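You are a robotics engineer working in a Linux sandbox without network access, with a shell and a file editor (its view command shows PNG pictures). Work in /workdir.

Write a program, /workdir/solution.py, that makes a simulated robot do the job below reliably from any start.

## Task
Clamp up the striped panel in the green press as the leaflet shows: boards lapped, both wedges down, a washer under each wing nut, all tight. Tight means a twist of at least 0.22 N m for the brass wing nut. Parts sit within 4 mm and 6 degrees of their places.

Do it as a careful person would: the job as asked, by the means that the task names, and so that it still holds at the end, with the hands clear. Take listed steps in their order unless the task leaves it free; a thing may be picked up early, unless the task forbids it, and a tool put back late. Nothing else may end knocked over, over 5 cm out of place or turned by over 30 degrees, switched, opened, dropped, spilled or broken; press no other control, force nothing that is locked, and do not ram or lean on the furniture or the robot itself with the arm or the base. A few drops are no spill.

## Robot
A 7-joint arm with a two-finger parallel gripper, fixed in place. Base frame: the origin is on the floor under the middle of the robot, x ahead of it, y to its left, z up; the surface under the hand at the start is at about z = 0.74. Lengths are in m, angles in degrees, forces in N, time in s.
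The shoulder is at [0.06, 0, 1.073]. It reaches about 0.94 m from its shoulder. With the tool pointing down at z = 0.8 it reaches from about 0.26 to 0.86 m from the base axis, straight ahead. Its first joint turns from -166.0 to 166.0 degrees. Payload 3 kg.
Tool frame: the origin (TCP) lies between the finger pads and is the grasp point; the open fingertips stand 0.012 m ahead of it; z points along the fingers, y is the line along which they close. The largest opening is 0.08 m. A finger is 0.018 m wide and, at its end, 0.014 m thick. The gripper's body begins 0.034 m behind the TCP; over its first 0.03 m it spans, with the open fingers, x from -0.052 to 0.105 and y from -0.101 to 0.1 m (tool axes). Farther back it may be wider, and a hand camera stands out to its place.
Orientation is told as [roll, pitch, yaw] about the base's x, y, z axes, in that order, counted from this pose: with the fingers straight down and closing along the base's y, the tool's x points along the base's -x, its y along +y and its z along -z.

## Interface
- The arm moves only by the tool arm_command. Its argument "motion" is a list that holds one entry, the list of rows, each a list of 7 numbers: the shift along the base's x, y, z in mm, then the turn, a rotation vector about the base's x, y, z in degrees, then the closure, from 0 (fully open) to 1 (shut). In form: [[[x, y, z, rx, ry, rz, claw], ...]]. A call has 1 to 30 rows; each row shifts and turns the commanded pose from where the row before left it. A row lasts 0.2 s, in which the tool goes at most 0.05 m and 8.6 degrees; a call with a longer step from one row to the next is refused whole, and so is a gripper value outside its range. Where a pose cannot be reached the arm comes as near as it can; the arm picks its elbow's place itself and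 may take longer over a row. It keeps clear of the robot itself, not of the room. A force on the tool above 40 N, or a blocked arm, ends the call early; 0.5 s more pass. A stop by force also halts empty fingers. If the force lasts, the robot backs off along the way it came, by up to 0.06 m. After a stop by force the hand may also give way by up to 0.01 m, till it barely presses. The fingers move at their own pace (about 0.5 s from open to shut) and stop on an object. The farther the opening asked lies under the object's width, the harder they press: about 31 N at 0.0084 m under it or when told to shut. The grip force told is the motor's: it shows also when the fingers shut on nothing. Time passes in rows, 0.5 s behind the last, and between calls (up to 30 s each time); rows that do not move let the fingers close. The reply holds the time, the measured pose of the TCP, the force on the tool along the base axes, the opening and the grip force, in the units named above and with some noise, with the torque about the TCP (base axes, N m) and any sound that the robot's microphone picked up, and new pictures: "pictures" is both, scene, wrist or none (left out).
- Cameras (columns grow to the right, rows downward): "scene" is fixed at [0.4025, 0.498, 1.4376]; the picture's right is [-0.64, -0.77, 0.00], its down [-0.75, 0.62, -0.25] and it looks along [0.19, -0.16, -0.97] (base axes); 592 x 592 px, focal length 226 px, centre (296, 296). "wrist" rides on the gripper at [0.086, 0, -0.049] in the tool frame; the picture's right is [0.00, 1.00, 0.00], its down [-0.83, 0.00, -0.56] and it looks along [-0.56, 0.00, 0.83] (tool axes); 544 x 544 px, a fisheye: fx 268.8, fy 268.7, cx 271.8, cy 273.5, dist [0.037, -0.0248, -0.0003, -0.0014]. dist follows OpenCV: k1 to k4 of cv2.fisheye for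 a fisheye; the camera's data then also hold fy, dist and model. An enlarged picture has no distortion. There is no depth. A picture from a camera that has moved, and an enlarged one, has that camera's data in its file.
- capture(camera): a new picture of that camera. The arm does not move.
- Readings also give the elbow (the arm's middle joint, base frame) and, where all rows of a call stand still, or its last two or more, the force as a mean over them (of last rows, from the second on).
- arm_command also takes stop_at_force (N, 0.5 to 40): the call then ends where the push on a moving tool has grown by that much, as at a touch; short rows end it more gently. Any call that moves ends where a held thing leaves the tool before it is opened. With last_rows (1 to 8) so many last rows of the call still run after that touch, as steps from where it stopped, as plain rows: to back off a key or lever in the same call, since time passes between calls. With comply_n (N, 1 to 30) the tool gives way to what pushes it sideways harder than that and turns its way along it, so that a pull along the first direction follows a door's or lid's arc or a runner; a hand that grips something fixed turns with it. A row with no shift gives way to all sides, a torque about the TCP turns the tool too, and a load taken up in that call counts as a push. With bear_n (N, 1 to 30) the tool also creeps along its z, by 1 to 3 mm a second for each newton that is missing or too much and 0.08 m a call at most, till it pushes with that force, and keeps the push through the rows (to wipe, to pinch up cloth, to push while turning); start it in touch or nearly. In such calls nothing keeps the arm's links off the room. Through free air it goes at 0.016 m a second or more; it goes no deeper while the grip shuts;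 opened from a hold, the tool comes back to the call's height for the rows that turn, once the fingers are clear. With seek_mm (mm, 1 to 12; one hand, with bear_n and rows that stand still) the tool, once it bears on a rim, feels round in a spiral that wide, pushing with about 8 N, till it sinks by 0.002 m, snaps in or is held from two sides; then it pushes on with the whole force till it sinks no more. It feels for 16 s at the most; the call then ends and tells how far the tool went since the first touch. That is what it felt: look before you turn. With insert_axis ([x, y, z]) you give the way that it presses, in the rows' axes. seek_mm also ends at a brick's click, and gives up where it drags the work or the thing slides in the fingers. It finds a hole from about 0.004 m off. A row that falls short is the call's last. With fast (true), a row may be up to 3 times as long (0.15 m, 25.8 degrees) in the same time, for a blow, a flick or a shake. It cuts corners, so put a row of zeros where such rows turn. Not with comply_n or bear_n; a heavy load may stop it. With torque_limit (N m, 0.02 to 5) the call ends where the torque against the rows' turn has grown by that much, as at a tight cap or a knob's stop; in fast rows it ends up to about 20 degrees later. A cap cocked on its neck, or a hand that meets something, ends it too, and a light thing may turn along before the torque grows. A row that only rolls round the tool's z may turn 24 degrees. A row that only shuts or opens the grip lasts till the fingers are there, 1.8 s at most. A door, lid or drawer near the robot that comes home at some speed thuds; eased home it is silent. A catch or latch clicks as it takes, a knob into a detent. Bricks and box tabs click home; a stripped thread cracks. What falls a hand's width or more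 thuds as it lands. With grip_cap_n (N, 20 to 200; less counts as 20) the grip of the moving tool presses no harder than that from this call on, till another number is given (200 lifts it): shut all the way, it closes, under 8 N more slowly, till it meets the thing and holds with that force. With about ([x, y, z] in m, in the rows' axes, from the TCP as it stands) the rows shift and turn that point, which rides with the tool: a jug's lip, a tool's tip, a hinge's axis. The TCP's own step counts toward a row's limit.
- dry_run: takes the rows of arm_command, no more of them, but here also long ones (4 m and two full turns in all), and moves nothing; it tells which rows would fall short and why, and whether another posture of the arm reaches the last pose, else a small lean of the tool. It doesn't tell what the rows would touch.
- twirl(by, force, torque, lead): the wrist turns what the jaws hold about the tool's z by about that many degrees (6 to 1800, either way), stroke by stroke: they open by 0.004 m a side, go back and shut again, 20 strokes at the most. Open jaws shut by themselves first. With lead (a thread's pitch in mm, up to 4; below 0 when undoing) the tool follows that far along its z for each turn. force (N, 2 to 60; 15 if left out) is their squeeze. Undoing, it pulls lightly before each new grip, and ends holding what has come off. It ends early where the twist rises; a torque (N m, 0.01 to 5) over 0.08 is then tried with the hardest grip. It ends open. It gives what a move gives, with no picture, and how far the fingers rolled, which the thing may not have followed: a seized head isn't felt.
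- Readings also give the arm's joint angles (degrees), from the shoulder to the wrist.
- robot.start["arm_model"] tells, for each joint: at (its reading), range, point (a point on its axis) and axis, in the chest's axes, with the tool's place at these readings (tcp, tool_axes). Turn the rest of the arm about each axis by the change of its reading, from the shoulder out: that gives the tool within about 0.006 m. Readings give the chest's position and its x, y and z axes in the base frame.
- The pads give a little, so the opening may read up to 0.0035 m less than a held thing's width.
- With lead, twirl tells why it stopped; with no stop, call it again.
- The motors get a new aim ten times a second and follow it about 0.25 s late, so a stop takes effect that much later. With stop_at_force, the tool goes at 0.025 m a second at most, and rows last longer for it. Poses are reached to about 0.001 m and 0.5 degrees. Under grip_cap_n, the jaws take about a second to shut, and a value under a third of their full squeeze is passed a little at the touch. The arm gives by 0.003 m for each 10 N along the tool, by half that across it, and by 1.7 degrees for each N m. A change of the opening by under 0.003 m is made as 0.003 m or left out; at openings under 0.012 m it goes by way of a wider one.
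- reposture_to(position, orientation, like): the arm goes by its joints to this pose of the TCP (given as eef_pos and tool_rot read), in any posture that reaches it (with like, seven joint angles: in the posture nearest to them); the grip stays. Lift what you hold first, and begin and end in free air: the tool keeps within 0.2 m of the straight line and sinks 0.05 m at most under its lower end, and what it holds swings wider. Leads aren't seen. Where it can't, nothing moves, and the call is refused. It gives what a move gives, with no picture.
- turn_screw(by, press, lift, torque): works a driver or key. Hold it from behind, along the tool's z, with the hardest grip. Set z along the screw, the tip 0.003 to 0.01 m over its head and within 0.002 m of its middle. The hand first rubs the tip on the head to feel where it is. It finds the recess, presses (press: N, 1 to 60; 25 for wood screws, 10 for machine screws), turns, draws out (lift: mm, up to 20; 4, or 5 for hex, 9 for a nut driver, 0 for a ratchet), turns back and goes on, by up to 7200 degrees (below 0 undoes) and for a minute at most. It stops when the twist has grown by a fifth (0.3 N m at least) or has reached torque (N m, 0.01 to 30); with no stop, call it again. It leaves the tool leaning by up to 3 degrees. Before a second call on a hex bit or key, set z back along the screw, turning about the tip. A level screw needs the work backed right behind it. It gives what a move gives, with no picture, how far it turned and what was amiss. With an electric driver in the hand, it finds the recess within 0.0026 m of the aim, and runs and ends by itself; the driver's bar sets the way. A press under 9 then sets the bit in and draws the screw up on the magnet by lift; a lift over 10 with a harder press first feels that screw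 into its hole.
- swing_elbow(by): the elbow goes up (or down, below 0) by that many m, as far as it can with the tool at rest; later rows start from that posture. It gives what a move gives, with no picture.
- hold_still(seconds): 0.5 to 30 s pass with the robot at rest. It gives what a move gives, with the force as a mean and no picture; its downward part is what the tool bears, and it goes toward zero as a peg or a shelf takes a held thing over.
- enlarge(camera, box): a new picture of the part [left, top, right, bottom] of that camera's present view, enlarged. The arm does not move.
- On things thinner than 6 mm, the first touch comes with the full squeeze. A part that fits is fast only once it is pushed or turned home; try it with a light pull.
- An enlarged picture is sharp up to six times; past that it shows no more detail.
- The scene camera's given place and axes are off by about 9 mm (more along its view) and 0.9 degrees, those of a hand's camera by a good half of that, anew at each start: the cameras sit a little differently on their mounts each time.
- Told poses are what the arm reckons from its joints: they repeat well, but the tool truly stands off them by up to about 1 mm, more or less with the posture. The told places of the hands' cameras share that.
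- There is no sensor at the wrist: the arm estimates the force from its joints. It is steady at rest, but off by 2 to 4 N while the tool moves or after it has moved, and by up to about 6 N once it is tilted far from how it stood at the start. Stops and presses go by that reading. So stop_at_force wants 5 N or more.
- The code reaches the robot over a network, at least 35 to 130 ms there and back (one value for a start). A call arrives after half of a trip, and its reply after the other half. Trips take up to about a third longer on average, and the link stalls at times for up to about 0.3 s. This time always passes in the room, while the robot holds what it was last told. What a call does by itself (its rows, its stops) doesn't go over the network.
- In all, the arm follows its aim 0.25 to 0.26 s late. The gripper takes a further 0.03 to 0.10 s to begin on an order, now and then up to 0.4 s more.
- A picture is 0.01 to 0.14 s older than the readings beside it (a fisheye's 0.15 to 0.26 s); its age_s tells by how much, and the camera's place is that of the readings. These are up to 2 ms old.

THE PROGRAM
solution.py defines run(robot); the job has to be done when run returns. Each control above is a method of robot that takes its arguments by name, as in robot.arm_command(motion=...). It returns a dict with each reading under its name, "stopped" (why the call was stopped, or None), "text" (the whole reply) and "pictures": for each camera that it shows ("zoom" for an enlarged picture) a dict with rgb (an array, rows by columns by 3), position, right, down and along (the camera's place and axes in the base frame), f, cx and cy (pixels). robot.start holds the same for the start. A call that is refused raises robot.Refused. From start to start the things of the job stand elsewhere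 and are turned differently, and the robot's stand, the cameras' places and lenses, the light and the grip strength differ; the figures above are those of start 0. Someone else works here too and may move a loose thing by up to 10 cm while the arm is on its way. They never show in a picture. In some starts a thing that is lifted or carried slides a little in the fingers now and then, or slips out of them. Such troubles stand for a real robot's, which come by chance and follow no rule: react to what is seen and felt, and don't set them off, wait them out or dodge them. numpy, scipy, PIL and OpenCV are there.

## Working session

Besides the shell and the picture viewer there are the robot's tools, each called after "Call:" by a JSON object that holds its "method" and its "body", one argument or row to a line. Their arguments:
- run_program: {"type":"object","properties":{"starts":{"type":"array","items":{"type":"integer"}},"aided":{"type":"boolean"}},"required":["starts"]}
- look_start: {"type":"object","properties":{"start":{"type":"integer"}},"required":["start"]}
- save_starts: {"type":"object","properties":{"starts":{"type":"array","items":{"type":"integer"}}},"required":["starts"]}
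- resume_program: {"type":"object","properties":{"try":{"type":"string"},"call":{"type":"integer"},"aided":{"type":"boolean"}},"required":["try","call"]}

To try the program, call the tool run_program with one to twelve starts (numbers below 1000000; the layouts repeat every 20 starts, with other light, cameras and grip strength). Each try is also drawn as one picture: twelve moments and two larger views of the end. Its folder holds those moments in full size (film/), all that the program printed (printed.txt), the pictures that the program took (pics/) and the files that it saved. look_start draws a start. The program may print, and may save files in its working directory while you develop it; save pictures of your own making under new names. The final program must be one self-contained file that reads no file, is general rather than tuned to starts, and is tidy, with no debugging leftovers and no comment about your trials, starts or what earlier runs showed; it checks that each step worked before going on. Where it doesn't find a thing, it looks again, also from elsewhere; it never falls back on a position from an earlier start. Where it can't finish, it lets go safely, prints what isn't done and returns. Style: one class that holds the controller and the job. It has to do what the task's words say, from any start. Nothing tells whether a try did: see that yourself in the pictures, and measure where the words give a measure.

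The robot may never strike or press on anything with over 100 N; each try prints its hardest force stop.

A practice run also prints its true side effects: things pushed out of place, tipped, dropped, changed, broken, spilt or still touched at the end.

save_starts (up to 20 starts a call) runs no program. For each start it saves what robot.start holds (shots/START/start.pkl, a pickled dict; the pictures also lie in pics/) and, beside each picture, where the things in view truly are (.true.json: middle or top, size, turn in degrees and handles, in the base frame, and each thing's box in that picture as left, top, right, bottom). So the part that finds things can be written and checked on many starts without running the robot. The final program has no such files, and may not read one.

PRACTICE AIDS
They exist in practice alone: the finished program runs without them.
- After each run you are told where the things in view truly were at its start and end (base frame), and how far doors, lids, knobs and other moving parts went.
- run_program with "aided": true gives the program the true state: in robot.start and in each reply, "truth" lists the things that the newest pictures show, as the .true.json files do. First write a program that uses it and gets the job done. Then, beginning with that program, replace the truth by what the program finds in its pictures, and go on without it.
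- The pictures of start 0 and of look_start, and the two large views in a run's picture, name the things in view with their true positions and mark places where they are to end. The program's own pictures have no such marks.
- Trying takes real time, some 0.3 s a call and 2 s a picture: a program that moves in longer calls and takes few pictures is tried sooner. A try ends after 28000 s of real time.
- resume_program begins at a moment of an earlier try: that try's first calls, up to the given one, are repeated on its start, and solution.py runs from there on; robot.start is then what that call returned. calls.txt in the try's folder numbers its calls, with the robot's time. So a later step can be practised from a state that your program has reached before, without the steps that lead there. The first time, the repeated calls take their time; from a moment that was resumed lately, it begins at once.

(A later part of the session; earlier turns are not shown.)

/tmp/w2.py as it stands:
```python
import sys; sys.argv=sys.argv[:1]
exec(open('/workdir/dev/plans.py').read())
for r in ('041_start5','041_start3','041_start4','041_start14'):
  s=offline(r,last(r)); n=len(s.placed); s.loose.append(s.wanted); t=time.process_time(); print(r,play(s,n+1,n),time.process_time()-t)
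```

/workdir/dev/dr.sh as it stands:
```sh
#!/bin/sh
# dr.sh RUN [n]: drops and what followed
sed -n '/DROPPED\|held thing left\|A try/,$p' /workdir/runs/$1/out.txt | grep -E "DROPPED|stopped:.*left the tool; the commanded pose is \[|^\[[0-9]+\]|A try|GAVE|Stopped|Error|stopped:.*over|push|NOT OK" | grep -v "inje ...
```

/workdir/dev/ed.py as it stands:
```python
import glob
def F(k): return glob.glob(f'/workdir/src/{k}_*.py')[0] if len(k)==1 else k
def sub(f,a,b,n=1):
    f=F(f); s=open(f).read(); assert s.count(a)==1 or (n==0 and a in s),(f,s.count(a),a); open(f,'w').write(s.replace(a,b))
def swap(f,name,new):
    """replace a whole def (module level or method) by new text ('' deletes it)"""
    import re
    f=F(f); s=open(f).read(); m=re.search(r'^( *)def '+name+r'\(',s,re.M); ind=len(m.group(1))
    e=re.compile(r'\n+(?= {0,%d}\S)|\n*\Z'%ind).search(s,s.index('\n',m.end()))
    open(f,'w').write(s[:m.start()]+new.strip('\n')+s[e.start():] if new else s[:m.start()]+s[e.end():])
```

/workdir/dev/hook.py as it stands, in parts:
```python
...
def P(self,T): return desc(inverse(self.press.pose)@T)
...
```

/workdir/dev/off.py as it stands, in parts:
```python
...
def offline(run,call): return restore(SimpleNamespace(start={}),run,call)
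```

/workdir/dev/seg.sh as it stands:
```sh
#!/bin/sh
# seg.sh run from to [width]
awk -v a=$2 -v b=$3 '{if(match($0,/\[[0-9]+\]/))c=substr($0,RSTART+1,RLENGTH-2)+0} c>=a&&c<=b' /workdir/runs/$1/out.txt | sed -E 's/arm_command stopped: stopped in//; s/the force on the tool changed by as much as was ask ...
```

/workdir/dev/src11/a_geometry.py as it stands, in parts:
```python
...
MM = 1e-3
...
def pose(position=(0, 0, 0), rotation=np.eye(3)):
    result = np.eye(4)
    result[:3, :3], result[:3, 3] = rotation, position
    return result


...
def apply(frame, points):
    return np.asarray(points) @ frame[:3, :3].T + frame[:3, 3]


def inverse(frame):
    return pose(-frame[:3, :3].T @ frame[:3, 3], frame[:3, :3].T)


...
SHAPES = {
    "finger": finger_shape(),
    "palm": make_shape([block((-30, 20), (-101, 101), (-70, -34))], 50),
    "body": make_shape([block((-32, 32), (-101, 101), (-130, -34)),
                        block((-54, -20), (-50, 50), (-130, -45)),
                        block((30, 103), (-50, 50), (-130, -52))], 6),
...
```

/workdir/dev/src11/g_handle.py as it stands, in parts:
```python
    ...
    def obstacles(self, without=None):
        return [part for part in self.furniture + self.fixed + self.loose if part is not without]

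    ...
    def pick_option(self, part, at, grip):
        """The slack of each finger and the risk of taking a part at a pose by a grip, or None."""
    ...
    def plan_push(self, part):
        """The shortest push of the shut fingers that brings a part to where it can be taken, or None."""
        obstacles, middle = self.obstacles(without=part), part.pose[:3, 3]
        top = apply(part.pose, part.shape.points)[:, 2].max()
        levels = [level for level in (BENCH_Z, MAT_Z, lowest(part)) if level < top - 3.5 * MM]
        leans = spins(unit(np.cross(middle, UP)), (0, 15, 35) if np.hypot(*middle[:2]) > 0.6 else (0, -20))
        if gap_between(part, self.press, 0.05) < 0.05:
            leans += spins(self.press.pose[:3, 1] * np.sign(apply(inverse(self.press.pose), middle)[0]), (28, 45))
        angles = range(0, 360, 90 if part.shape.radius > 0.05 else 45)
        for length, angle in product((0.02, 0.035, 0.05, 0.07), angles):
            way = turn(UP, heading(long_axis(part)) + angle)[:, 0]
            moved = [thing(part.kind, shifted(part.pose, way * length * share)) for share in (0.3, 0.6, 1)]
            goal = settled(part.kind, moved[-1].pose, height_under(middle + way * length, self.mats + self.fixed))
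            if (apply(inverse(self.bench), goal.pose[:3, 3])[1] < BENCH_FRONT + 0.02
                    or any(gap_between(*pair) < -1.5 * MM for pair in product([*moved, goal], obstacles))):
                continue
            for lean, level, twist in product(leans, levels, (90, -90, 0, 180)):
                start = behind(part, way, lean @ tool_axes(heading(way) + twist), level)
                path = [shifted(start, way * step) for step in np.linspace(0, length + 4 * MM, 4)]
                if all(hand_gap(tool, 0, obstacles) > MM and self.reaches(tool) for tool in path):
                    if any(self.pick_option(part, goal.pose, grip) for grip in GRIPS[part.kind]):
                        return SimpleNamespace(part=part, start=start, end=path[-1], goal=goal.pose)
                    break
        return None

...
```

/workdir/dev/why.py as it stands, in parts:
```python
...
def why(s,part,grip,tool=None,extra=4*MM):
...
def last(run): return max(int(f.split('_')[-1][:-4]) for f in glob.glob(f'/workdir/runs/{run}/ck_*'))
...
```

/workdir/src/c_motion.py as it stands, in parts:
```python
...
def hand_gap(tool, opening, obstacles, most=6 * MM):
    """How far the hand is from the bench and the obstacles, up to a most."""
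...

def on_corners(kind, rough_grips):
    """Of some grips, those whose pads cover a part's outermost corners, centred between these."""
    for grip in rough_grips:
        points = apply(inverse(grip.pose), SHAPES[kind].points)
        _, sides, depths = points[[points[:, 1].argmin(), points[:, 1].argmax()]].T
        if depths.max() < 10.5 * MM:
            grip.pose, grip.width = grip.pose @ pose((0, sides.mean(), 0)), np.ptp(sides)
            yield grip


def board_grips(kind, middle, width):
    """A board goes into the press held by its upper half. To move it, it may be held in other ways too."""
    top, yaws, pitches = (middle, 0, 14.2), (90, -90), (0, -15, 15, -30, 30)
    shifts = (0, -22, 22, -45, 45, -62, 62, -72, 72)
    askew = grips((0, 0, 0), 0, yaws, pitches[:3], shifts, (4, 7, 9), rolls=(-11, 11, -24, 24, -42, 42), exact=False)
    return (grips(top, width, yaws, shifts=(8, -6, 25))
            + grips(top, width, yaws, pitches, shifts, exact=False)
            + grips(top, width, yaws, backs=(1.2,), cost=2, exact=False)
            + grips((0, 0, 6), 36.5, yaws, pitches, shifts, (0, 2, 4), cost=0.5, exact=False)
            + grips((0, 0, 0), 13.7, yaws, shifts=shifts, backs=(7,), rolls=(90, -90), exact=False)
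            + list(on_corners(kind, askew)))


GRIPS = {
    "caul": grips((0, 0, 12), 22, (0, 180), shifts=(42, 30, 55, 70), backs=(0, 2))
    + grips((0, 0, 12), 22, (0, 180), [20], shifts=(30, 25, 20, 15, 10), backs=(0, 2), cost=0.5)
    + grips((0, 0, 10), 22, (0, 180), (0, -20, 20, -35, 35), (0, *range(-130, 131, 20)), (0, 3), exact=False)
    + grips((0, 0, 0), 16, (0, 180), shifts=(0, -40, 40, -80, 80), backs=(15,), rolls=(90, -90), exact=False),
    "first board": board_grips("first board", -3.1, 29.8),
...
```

```bash
cd /workdir && python3 - <<'E'
exec(open('/workdir/dev/ed.py').read())
swap('c','on_corners','''
def on_corners(kind, rough_grips):
    """Of some grips, those whose pads meet a part on two corners that about face each other, centred there."""
    for grip in rough_grips:
        points = apply(inverse(grip.pose), SHAPES[kind].skin)
        points = points[points[:, 2] < 12.7 * MM]
        _, sides, depths = points[[points[:, 1].argmin(), points[:, 1].argmax()]].T
        if depths.max() < 10.5 * MM and np.ptp(depths) < 0.5 * np.ptp(sides):
            grip.pose, grip.width = grip.pose @ pose((0, sides.mean(), 0)), np.ptp(sides)
            yield grip
''')
sub('c','shifts, (4, 7, 9), rolls=(-11, 11, -24, 24, -42, 42), exact=False)','''shifts, (4, 7, 9.5, 11.5),
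                  rolls=(-11, 11, -24, 24, -42, 42), exact=False)''')
E
cat >> /tmp/w2.py <<'E'
for k in ('first board','lapped board','last board'):
  print(k,len(GRIPS[k]),sorted({(round(np.degrees(np.arctan2(g.pose[0,2],-g.pose[2,2]))),round(-g.pose[:3,2]@g.pose[:3,3]*1e3,1),round(g.width*1e3,1)) for g in GRIPS[k][-len(GRIPS[k])+410:] if abs(g.pose[1,2])<.01}).__repr__().replace('np.float64',''))
E
python3 /tmp/w2.py; time python3 dev/lies.py board 60
```

```text
041_start5 l:THERE IS NO WA 0.4580094920000002
041_start3 l:THERE IS NO WA 1.1882485829999998
041_start4 f[c7 r1.6 l0 t0 d0]3 1.1828801979999999
041_start14 l:THERE IS NO WA 4.4389542330000005
first board 660 [(-24, (4.0), (37.6)), (-24, (7.0), (37.6)), (-11, (4.0), (37.6)), (-11, (7.0), (37.6)), (11, (4.0), (36.3)), (24, (7.0), (31.9)), (24, (9.5), (31.9)), (42, (4.0), (29.9))]
lapped board 724 [(-24, (4.0), (37.6)), (-24, (7.0), (37.6)), (-11, (4.0), (37.6)), (-11, (7.0), (37.6)), (11, (4.0), (35.0)), (11, (11.5), (30.2)), (24, (7.0), (29.2)), (24, (9.5), (29.2))]
last board 712 [(-24, (4.0), (37.6)), (-24, (7.0), (37.6)), (-11, (4.0), (37.6)), (-11, (7.0), (37.6)), (11, (4.0), (36.3)), (11, (7.0), (36.3)), (11, (9.5), (36.3)), (11, (11.5), (36.3)), (24, (4.0), (34.8)), (24, (7.0), (34.8))]
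1 (-55, 0.0) [222.08 -23.6    3.69] [   0.   -55.  -178.2] l[c9 r0.7 l20 t0 d0]:THERE IS NO WA 9.52427531
5 (0, 0) [-177.58  -16.93  -12.71] [   0.     0.  -178.8] l[push [  1. -35.]][c8 r1.9 l0 t0 d0]7 3.8362214220000013
17 (-35, 0) [-192.11   28.95   -7.4 ] [  0.  -35.  178.7] l:THERE IS NO WA 0.4859488150000004
23 (-35, -0.19999999999999973) [175.13 -73.32  -0.8 ] [  -0.2  -35.  -175. ] l[push [  4. -50.]][c10 r2.6 l30 t0 d1]8 4.323794682999996
31 (50, 2.4) [165.08  44.91   0.35] [ 2.4 50.   4.6] l[push [-1. 20.]][c17 r3.0 l26 t0 d14]7 7.124847310000007
36 (45, -3.8) [176.26 -57.29   1.12] [ -3.8  45.  174.3] l[c7 r0.0 l0 t0 d0]:THERE IS NO WA 5.772522797999997
38 (10, 0) [-178.73   57.29  -10.09] [   0.    10.  -178.4] l:THERE IS NO WA 3.4851138789999965
40 (-75, 3.5999999999999996) [212.01 114.9    0.91] [  3.6 -75.   -6.2] l[c3 r0.0 l1 t0 d0][push [-20.   1.]][push [-20.   1.]][push [20. -1.]][push [-20.   1.]]:THE LAPPED BOA 5.534058922999989
Counter({(0, 0, False): 26, (1, 0, False): 21, (2, 0, False): 5, (1, 1, False): 3, (1, 0, True): 2, (0, 0, True): 2, (1, 4, True): 1}) 13.863253032000003
real	2m15.484s
user	4m5.499s
sys	0m4.609s
```

```bash
cd /workdir && python3 - <<'E'
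exec(open('/workdir/dev/ed.py').read())
swap('c','on_corners','''
def on_corners(kind, rough_grips):
    """Of some grips, those whose pads meet a part on two corners that about face each other, centred there."""
    for grip in rough_grips:
        points = apply(inverse(grip.pose), SHAPES[kind].skin)
        met, covered = points[points[:, 2] < 12.7 * MM], points[points[:, 2] < 10 * MM]
        _, sides, depths = covered[[covered[:, 1].argmin(), covered[:, 1].argmax()]].T
        if np.ptp(met[:, 1]) < np.ptp(sides) + MM and np.ptp(depths) < 0.5 * np.ptp(sides):
            grip.pose, grip.width = grip.pose @ pose((0, sides.mean(), 0)), np.ptp(sides)
            yield grip
''')
sub('c','(4, 7, 9.5, 11.5)','(4, 7, 9, 11)')
E
python3 /tmp/w2.py; time python3 dev/lies.py board 0 1 17 36 38 | cut -c1-420
```

```text
041_start5 l[c10 r1.5 l11 t0 d2]8 2.1398593459999997
041_start3 l[c17 r2.5 l14 t6 d0]8 3.2717851670000004
041_start4 f[c7 r1.6 l0 t0 d0]3 1.2053652869999993
041_start14 l:THERE IS NO WA 4.197765079000001
first board 934 [(-42, (4.0), (34.0)), (-24, (4.0), (37.6)), (-24, (7.0), (37.6)), (-24, (9.0), (37.1)), (-11, (4.0), (37.6)), (-11, (7.0), (37.6)), (-11, (9.0), (37.3)), (-11, (11.0), (36.8)), (11, (4.0), (36.3)), (11, (11.0), (30.7)), (24, (7.0), (31.9)), (24, (9.0), (31.9)), (24, (11.0), (31.7)), (42, (4.0), (29.9)), (42, (7.0), (29.9))]
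lapped board 990 [(-42, (4.0), (34.0)), (-24, (4.0), (37.6)), (-24, (7.0), (37.6)), (-24, (9.0), (37.1)), (-11, (4.0), (37.6)), (-11, (7.0), (37.6)), (-11, (9.0), (37.3)), (-11, (11.0), (36.8)), (11, (4.0), (35.0)), (11, (11.0), (30.2)), (24, (7.0), (29.2)), (24, (9.0), (29.2)), (24, (11.0), (28.9))]
last board 946 [(-42, (4.0), (33.9)), (-24, (4.0), (37.6)), (-24, (7.0), (37.6)), (-24, (9.0), (37.1)), (-11, (4.0), (37.6)), (-11, (7.0), (37.6)), (-11, (9.0), (37.3)), (-11, (11.0), (36.8)), (11, (4.0), (36.3)), (11, (7.0), (36.3)), (11, (9.0), (36.3)), (11, (11.0), (36.3)), (24, (4.0), (34.8)), (24, (7.0), (34.8)), (24, (9.0), (34.4))]
lapped board [222.08 -23.6    3.69] [   0.   -55.  -178.2] r 0.354
  exact {'finger/bench': 6}
  other {'finger/bench': 392, 'lean': 468, 'finger/mat': 95, 'finger/caul': 29}
[222.08 -23.6    3.69] [   0.   -55.  -178.2] [('caul', '[201.5  -37.01  -3.28] [ 0.5 -0.  92.7]'), ('mat', '[310.99 -30.29 -11.29] [-0.1 -0.   3. ]')]
0
lapped board [222.08 -23.6    3.69] [   0.   -55.  -178.2] r 0.354
  exact {'finger/bench': 6}
  other {'finger/bench': 396, 'lean': 468, 'finger/mat': 120}
[('caul', '[345.46 -30.2   -3.38] [ 0.6  0.1 92.8]'), ('caul', '[296.01 -31.06  -3.29] [-0.   0.1 93. ]')] 0
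lapped board [-192.11   28.95   -7.4 ] [  0.  -35.  178.7] r 0.626
  exact {'finger/bench': 6}
  other {'finger/bench': 743, 'lean': 166, 'finger/press': 38, 'body/press': 4, 'finger/caul': 4, 'finger/mat': 29}
[-192.11   28.95   -7.4 ] [  0.  -35.  178.7] [('mat', '[-325.2   -37.26  -11.57] [-0. -0. -0.]')]
0
lapped board [-192.11   28.95   -7.4 ] [  0.  -35.  178.7] r 0.626
  exact {'finger/bench': 6}
  other {'finger/bench': 743, 'lean': 166, 'finger/press': 38, 'body/press': 4, 'finger/caul': 4, 'finger/mat': 29}
[('caul', '[356.47  -3.67  -3.37] [ 0.2  0.1 89.4]'), ('caul', '[212.41  -1.97  -3.39] [ 0.3  0.1 89.4]')] 0
lapped board [176.26 -57.29   1.12] [ -3.8  45.  174.3] r 0.371
  exact {'finger/press': 6}
  other {'finger/press': 150, 'finger/bench': 554, 'lean': 166, 'finger/mat': 8, 'finger/caul': 106}
[176.26 -57.29   1.12] [ -3.8  45.  174.3] [('caul', '[200.28  -5.14  -3.48] [ 0.4  0.1 90.1]'), ('mat', '[309.18  -3.45 -11.5 ] [-0.1 -0.   0.1]')]
0
lapped board [176.26 -57.29   1.12] [ -3.8  45.  174.3] r 0.371
  exact {'finger/press': 6}
  other {'finger/press': 190, 'finger/bench': 590, 'lean': 166, 'finger/mat': 8, 'body/press': 28, 'reach2': 2}
[('caul', '[248.45  -4.94  -3.57] [ 0.2  0.  90.1]'), ('caul', '[339.18  -3.37  -3.49] [-0.   0.1 90.1]')] 0
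lapped board [-178.73   57.29  -10.09] [   0.    10.  -178.4] r 0.590
  exact {'finger/press': 3, 'finger/mat': 3}
  other {'finger/press': 264, 'finger/mat': 121, 'finger/bench': 549, 'lean': 36, 'body/leaflet': 4, 'finger/caul': 6, 'body/press': 4}
[-178.73   57.29  -10.09] [   0.    10.  -178.4] [('mat', '[-321.95   -2.68  -11.79] [-0.   0.   0.7]')]
0
lapped board [-178.73   57.29  -10.09] [   0.    10.  -178.4] r 0.590
  exact {'finger/press': 3, 'finger/mat': 3}
  other {'finger/press': 264, 'finger/mat': 121, 'finger/bench': 549, 'lean': 36, 'body/leaflet': 4, 'finger/caul': 6, 'body/press': 4}
[('caul', '[206.69  -5.6   -3.93] [ 0.4 -0.1 87.1]'), ('caul', '[353.22 -25.48  -4.03] [ 1.   0.  83.3]')] 0
1 (-55, 0.0) [222.08 -23.6    3.69] [   0.   -55.  -178.2] l[c9 r0.7 l20 t0 d0]:THERE IS NO WA 11.445744082
17 (-35, 0) [-192.11   28.95   -7.4 ] [  0.  -35.  178.7] l:THERE IS NO WA 2.0182799229999997
36 (45, -3.8) [176.26 -57.29   1.12] [ -3.8  45.  174.3] l[c7 r0.0 l0 t0 d0]:THERE IS NO WA 8.170443403
38 (10, 0) [-178.73   57.29  -10.09] [   0.    10.  -178.4] l:THERE IS NO WA 5.1259536520000015
Counter({(1, 0, True): 2, (0, 0, True): 2}) 11.445744082
real	0m17.957s
user	0m29.834s
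sys	0m0.271s
```

```bash
cd /workdir && cat > /tmp/w3.py <<'E'
import sys; sys.argv=sys.argv[:1]
exec(open('/workdir/dev/plans.py').read())
r='041_start14'; s=offline(r,last(r)); p=s.wanted; s.loose.append(p)
print([P(s,l.pose) for l in s.leaflets])
for g in GRIPS[p.kind]:
    w=why(s,p,g)
    if abs(g.pose[1,3]-.072)<.006 and w not in('finger/bench','lean'): print(w,P(s,p.pose@g.pose),round(g.width*1e3,1),s.pick_option(p,p.pose,g), [round(hand_gap(p.pose@g.pose,g.width+2*k*MM,s.obstacles())*1e3,1) for k in (5,3.2,2)] if w=='ok' else '')
E
python3 /tmp/w3.py | grep -v finger/mat | head -30
```

```text
['[103.97 208.95 -18.16] [ 0.5  0.2 92.5]']
body/press [-177.9   108.73    2.44] [179.    0.3 -90.4] 29.8 None 
body/press [-177.9   108.73    2.44] [179.   15.2 -90.7] 29.8 None 
ok [-177.9   108.73    2.44] [179.  -14.7 -90.1] 29.8 None [np.float64(0.3), np.float64(0.3), np.float64(0.3)]
body/press [-177.9   108.73    2.44] [-179.    -0.3   89.6] 29.8 None 
ok [-177.9   108.73    2.44] [-179.    14.7   89.9] 29.8 None [np.float64(0.3), np.float64(0.3), np.float64(0.3)]
body/press [-177.9   108.73    2.44] [-179.   -15.2   89.3] 29.8 None 
finger/press [-177.9   108.73    2.44] [-178.9   29.7   90.2] 29.8 None 
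finger/press [-174.9   106.73   -2.36] [-178.8  -30.2   89. ] 36.5 None 
```

```bash
cd /workdir && python3 - <<'E'
exec(open('/workdir/dev/ed.py').read())
sub('c','-62, 62, -72, 72)','-65, 65, -75, 75)')
sub('g','(0.02, 0.035, 0.05, 0.07)','(0.02, 0.035, 0.05, 0.07, 0.1)')
E
python3 /tmp/w2.py | head -4; time python3 dev/lies.py board 60; time python3 dev/lies.py caul 30; sh dev/dr.sh 041_start0 400 | tail -60 | cut -c1-150
```

```text
041_start5 l[c10 r1.5 l11 t0 d2]8 2.231286257
041_start3 l[c14 r0.4 l2 t0 d10]8 5.506980536
041_start4 f[c8 r1.6 l0 t0 d0]3 1.2588488389999988
041_start14 l[c9 r2.9 l15 t0 d0]8 1.6599841770000001
1 (-55, 0.0) [222.08 -23.6    3.69] [   0.   -55.  -178.2] l[c9 r0.7 l20 t0 d0][push [ -3. 100.]][c19 r0.4 l13 t4 d22]7 16.794873033000002
5 (0, 0) [-177.58  -16.93  -12.71] [   0.     0.  -178.8] l[push [  1. -35.]][c8 r1.9 l0 t0 d0]7 4.341487876999999
17 (-35, 0) [-192.11   28.95   -7.4 ] [  0.  -35.  178.7] l:THERE IS NO WA 0.752150039
23 (-35, -0.19999999999999973) [175.13 -73.32  -0.8 ] [  -0.2  -35.  -175. ] l[push [  4. -50.]][c10 r2.6 l30 t0 d1]8 4.767826355000004
31 (50, 2.4) [165.08  44.91   0.35] [ 2.4 50.   4.6] l[push [-1. 20.]][c15 r1.1 l26 t0 d14]7 10.496383275
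38 (10, 0) [-178.73   57.29  -10.09] [   0.    10.  -178.4] l:THERE IS NO WA 4.493668016000001
40 (-75, 3.5999999999999996) [212.01 114.9    0.91] [  3.6 -75.   -6.2] l[c3 r0.0 l1 t0 d0][push [-20.   1.]][push [-20.   1.]][push [20. -1.]][push [-20.   1.]]:THE LAPPED BOA 8.733822208999996
Counter({(0, 0, False): 26, (1, 0, False): 23, (2, 0, False): 4, (1, 1, False): 3, (0, 0, True): 2, (2, 1, False): 1, (1, 4, True): 1}) 18.898989766
3 (55, -1.2) [177.76  78.33   1.57] [ 55.    0.7 124.9] c:THERE IS NO WA 0.2768083130000001
Counter({(0, 0, False): 26, (1, 0, False): 3, (0, 0, True): 1}) 6.518447534999999
 [194] DROPPED caul row 6 [257 -55 113] [-179 -0 -62]
[218] caul22 caul [328 -8 -0] [-89 0 95] s58 
 [226] DROPPED caul row 2 [268 -47 113] [-179 -0 -94]
[250] caul23 caul [271 -4 -3] [ 0 0 85] s76 
[293] board24 first board W [-224 -34 -4] [ 0 -0 0] s61 
 [356] DROPPED lapped board row 8 [-135 11 112] [179 -0 -89]
[368] board25 last board [-141 29 12] [ 4 -1 0] s09 REJECTED
[374] strays lapped board 47 
[380] board26 lapped board W [-197 31 -4] [ 0 -0 -0] s61 
 [413] DROPPED lapped board row 15 [ 6 -26 80] [179 -0 -89]
[425] board27 lapped board [16 -0 23] [0 0 0] s57 
 push lapped board [16 -0 23] [0 0 0] to [-18 -0 37] [ 0 -0 0] from [52 -0 30] [180 -0 90] 
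[437] board28 lapped board [-3 -0 23] [ 0 1 -0] s55 
 push lapped board [-3 -0 23] [ 0 1 -0] none 
FAIL there is no way to take the lapped board.
[448] board29 lapped board [ 6 -0 23] [ 0 0 -0] s57 
 [487] DROPPED last board row 13 [ 30 -14 112] [179 0 -82]
[499] board30 last board [18 -9 42] [4 0 4] s09 REJECTED
[505] strays lapped board 49 
[517] board31 last board [-38 -17 37] [ -0 0 -157] s47 
 [565] DROPPED wedge row 3 [ 97 23 111] [-179 -0 -90]
[577] wedge32 wedge [98 22 46 ] [ 1 0 179] s62 
 [629] DROPPED wedge row 2 [-179 -167 135 ] [179 -0 24]
[653] wedge33 wedge [-133 -129 -7] [-11 86 6] s91 
[673] wedge34 wedge [-273 -110 0 ] [-13 86 -13] s89 
[697] wedge35 wedge [-257 -109 14] [-0 0 91] s92 
 [739] DROPPED caul row 3 [257 -36 113] [-179 -0 -86]
[763] caul36 caul [282 -4 -3] [ 0 0 86] s79 
FAIL the caul did not go in.
 [865] DROPPED caul row 10 [200 -19 114] [179 -0 -72]
[891] caul37 caul [198 41 -6] [-7 1 97] s69 
FAIL the caul did not go in.
[995] caul38 caul [252 -2 -3] [ -0 -0 -94] s73 
FAIL the caul did not go in.
[1108] caul39 caul [252 -2 -3] [ 0 -0 85] s74 
FAIL the caul did not go in.
[1229] caul40 caul [252 -2 -3] [ 0 -0 85] s74 
FAIL the caul did not go in.
FAIL the arm was stopped on its way: stopped in row 4: the held thing left the tool; the commanded pose is now
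[1339] caul41 caul [ 3 51 10] [ -0 -1 178] s49 REJECTED
[1345] strays caul 56 
[1351] caul42 caul [ 1 65 43] [ 0 2 -176 ] s60 
FAIL the press is no longer where it was.
[1377] caul43 caul [248 6 -3] [ 0 0 87 ] s74 
FAIL the caul did not go in.
GAVE UP caul
Stopped because every try with the caul failed Not done: the upper cauls.
[1494] caul44 caul [248 19 -3] [ 0 0 89] s75 
real	2m39.880s
user	4m48.271s
sys	0m5.269s

real	0m15.590s
user	0m29.000s
sys	0m0.344s
```

```bash
cd /workdir && sh dev/seg.sh 041_start0 505 560 170 | head -50; cat dev/pic.py; cat dev/placed.py
```

```text
[505] strays lapped board 49
[517] board31 last board [-38.22 -17.4 37.12] [-0.3 0.1 -157.4] sup 0.47 
 plan last board [-38.22 -17.4 37.12] [-0.3 0.1 -157.4] grip [-0. -8. 14.2] [180. 0. -90.] slack 5.0 drop 6.5 risk 0.0 cost 1.3 to [66.7 0. 23.3] [0. 0. 0.]
 [520] again [0.97 0.31 -0.04] rot 0.3 sup 0.74
 press moved [0.14 0.33] sup 0.84
 press moved [0.04 0.13] sup 0.77
 [532] in hand [0.66 0.1 0.2 ] [0.01 -0.16 0.1 ] sup [0.61 0.54 0.53 0.35 0.36 0.61] open 34.7 
 [538] insert [66.18 -7.21 44.52] [-179.6 -0. -89.7] [-0.5 0.1 1.7] Tz -0.04 open 34.7
 press moved [0.02 -0.12] sup 0.79
 [541] placed last board [67.47 -0.03 23.8 ] [0.1 0.1 0.5] sup 0.48 
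== call 541 t=880 cpu=130 real=2011 last board
 plan wedge [-229.29 -147.97 14.42] [0.1 0.2 140.9] grip [0. 0. 19.] [180. 0. -90.] slack 3.2 drop 0.0 risk 0.1 cost 0.1 to [97.4 22. 30. ] [0. 0. 0.]
 [544] again [0.72 -0.29 -0.04] rot 0.5 sup 0.97
 press moved [0.08 -0.24] sup 0.81
 press moved [-0.29 0.29] sup 0.79
 [555] in hand [1. -0.04 0.11] [-0.08 -0.57 0.03] sup [0.8 0.8 0.8 0.8 0.8 0.8] open 25.2 
import sys,glob,cv2,numpy as np
# pic.py cols RUN:call ...  (raw picture of the last enlarge/capture at or before that call)
ims=[]
for a in sys.argv[2:]:
    run,call=a.split(':'); C=[l.split() for l in open(f'/workdir/runs/{run}/calls.txt')]
    n=sum(c[-1]=='enlarge' and int(c[0])<=int(call) for c in C if c and c[0].isdigit())
    im=cv2.resize(cv2.imread(sorted(glob.glob(f'/workdir/runs/{run}/pics/*zoom*.png'))[n-1]),(440,440)); cv2.putText(im,a[4:],(4,18),0,.55,(0,255,0),2); ims.append(im)
c=int(sys.argv[1]); ims+=[ims[0]*0]*(-len(ims)%c); cv2.imwrite('/tmp/a.png',np.vstack([np.hstack(ims[i:i+c]) for i in range(0,len(ims),c)]))
import sys; runs=sys.argv[1:]; sys.argv=sys.argv[:1]
exec(open('/workdir/dev/why.py').read())
from multiprocessing import Pool
def one(run):
    D=_pk.load(open(f'/workdir/runs/{run}/log.pkl','rb')); out=[]
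    for v in D['views']:
        if v.tag=='placed' and len(v.parts)>1:
            s=before(run,v.call-1)
            w=make_view(dict(rgb=cv2.imdecode(v.jpg,1)[...,::-1].copy(),f=v.f,cx=v.centre[0]+.5,cy=v.centre[1]+.5),v.tool,inverse(v.tool)@v.camera,v.opening)
            s.press.pose=v.parts[0][1]
            for p in s.placed: p.pose=s.press.pose@p.seat
            k,T=v.parts[-1]; R=inverse(s.press.pose)@T
            others=[p for p in s.fixed if p.kind=='press' or np.linalg.norm((p.seat-R)[:3,3])>.009]
            seat=pose((R[0,3]-.0005,0,.0233)) if 'board' in k else pose(R[:3,3],turn(UP,heading(R[:3,0])))
            p=thing(k,s.press.pose@seat); fit(p,[w],others,reach=3,doubt=spread((2,2,.7),1),play=EXACT); old=p.support
            p=thing(k,s.press.pose@seat); t=_tm.process_time()
            st=relocate(p,w,others,p.pose,spins(UP,np.arange(-3,3.1,.75)),(6,0,0),(spread((2,.7,.7),1),)*2)
            r=inverse(s.press.pose@seat)@p.pose
            out.append(('%s %.2f'%(k[:2],old))+('' if st and abs(p.support-old)<.04 else '>%.2f(%.1f %.1f %.1f %.1f)'%(p.support,*r[:3,3]*1e3,heading(r[:3,0])))+('' if sits_at(p,s.press.pose@seat) else ' BAD'))
    return run[-3:]+' '+' | '.join(out)+' cpu %.1f'%(_tm.process_time()-t)
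with Pool(4) as pool:
    for l in pool.map(one,runs): print(l)
```

```bash
cd /workdir && python3 dev/pic.py 4 041_start0:507 041_start0:509 041_start0:511 041_start0:513 041_start0:515 041_start0:517 041_start0:520 041_start0:541; ls runs/041_start0 | grep -v ck_
```

```text
calls.txt
film
film.png
log.pkl
out.txt
pics
printed.txt
solution.py
```

View /tmp/a.png

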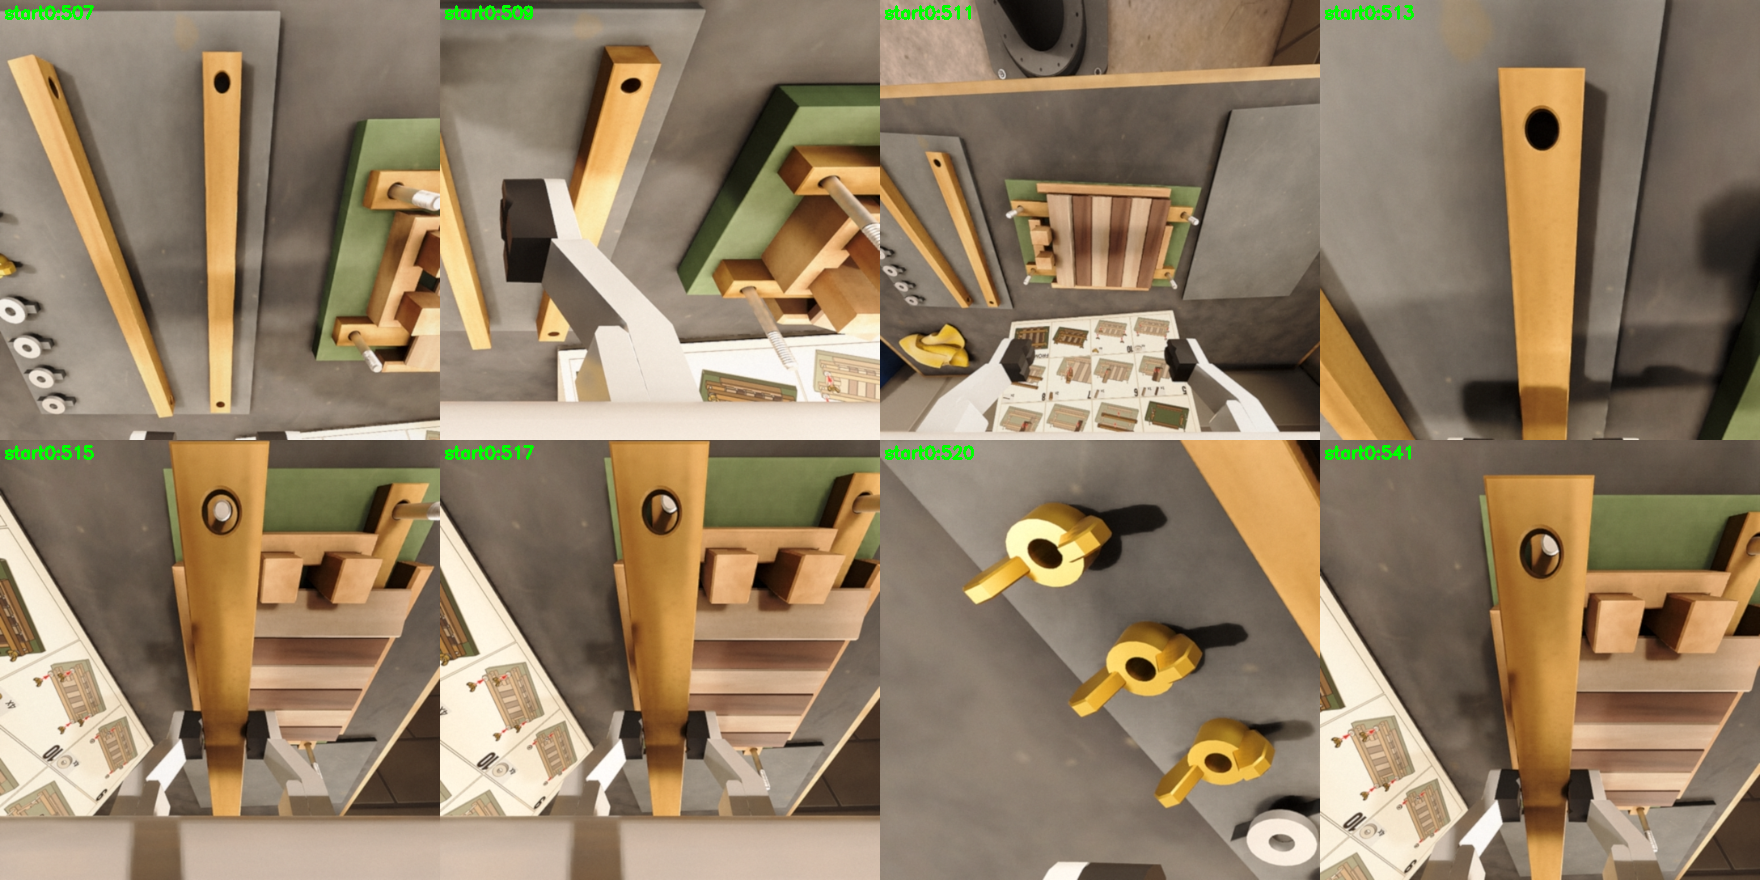

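```bash
cd /workdir && cat dev/show.py; python3 dev/show.py 041_start0 4 '#507-521' '#541-541'
```

```text
exec(open('/workdir/dev/lib.py').read())
# show.py run cols sel...   sel = tag prefix, or #call, or #a-b
ims=[]
def want(v):
    for a in sys.argv[3:]:
        if a[0]=='#':
            lo,_,hi=a[1:].partition('-')
            if int(lo)<=v.call<=int(hi or lo): return True
        elif v.tag==a or (a[-1]=='*' and v.tag.startswith(a[:-1])): return True
D=loadlog(sys.argv[1],want)
for v in D['views']:
    if want(v):
        parts=v.parts+[thing(n['kind'],n['pose']) for n in D['notes'] if n['tag']==v.tag]
        im=v.rgb[...,::-1].copy()
        for p in parts: overlay(v,[p],parts,(0,255,255) if p.kind=='press' else (255,0,255),im)
        ims.append(label(im,f'{v.tag} {v.call}'))
c=int(sys.argv[2]); sheet(ims,c,sz=None if c<=3 else 1800//c)
```

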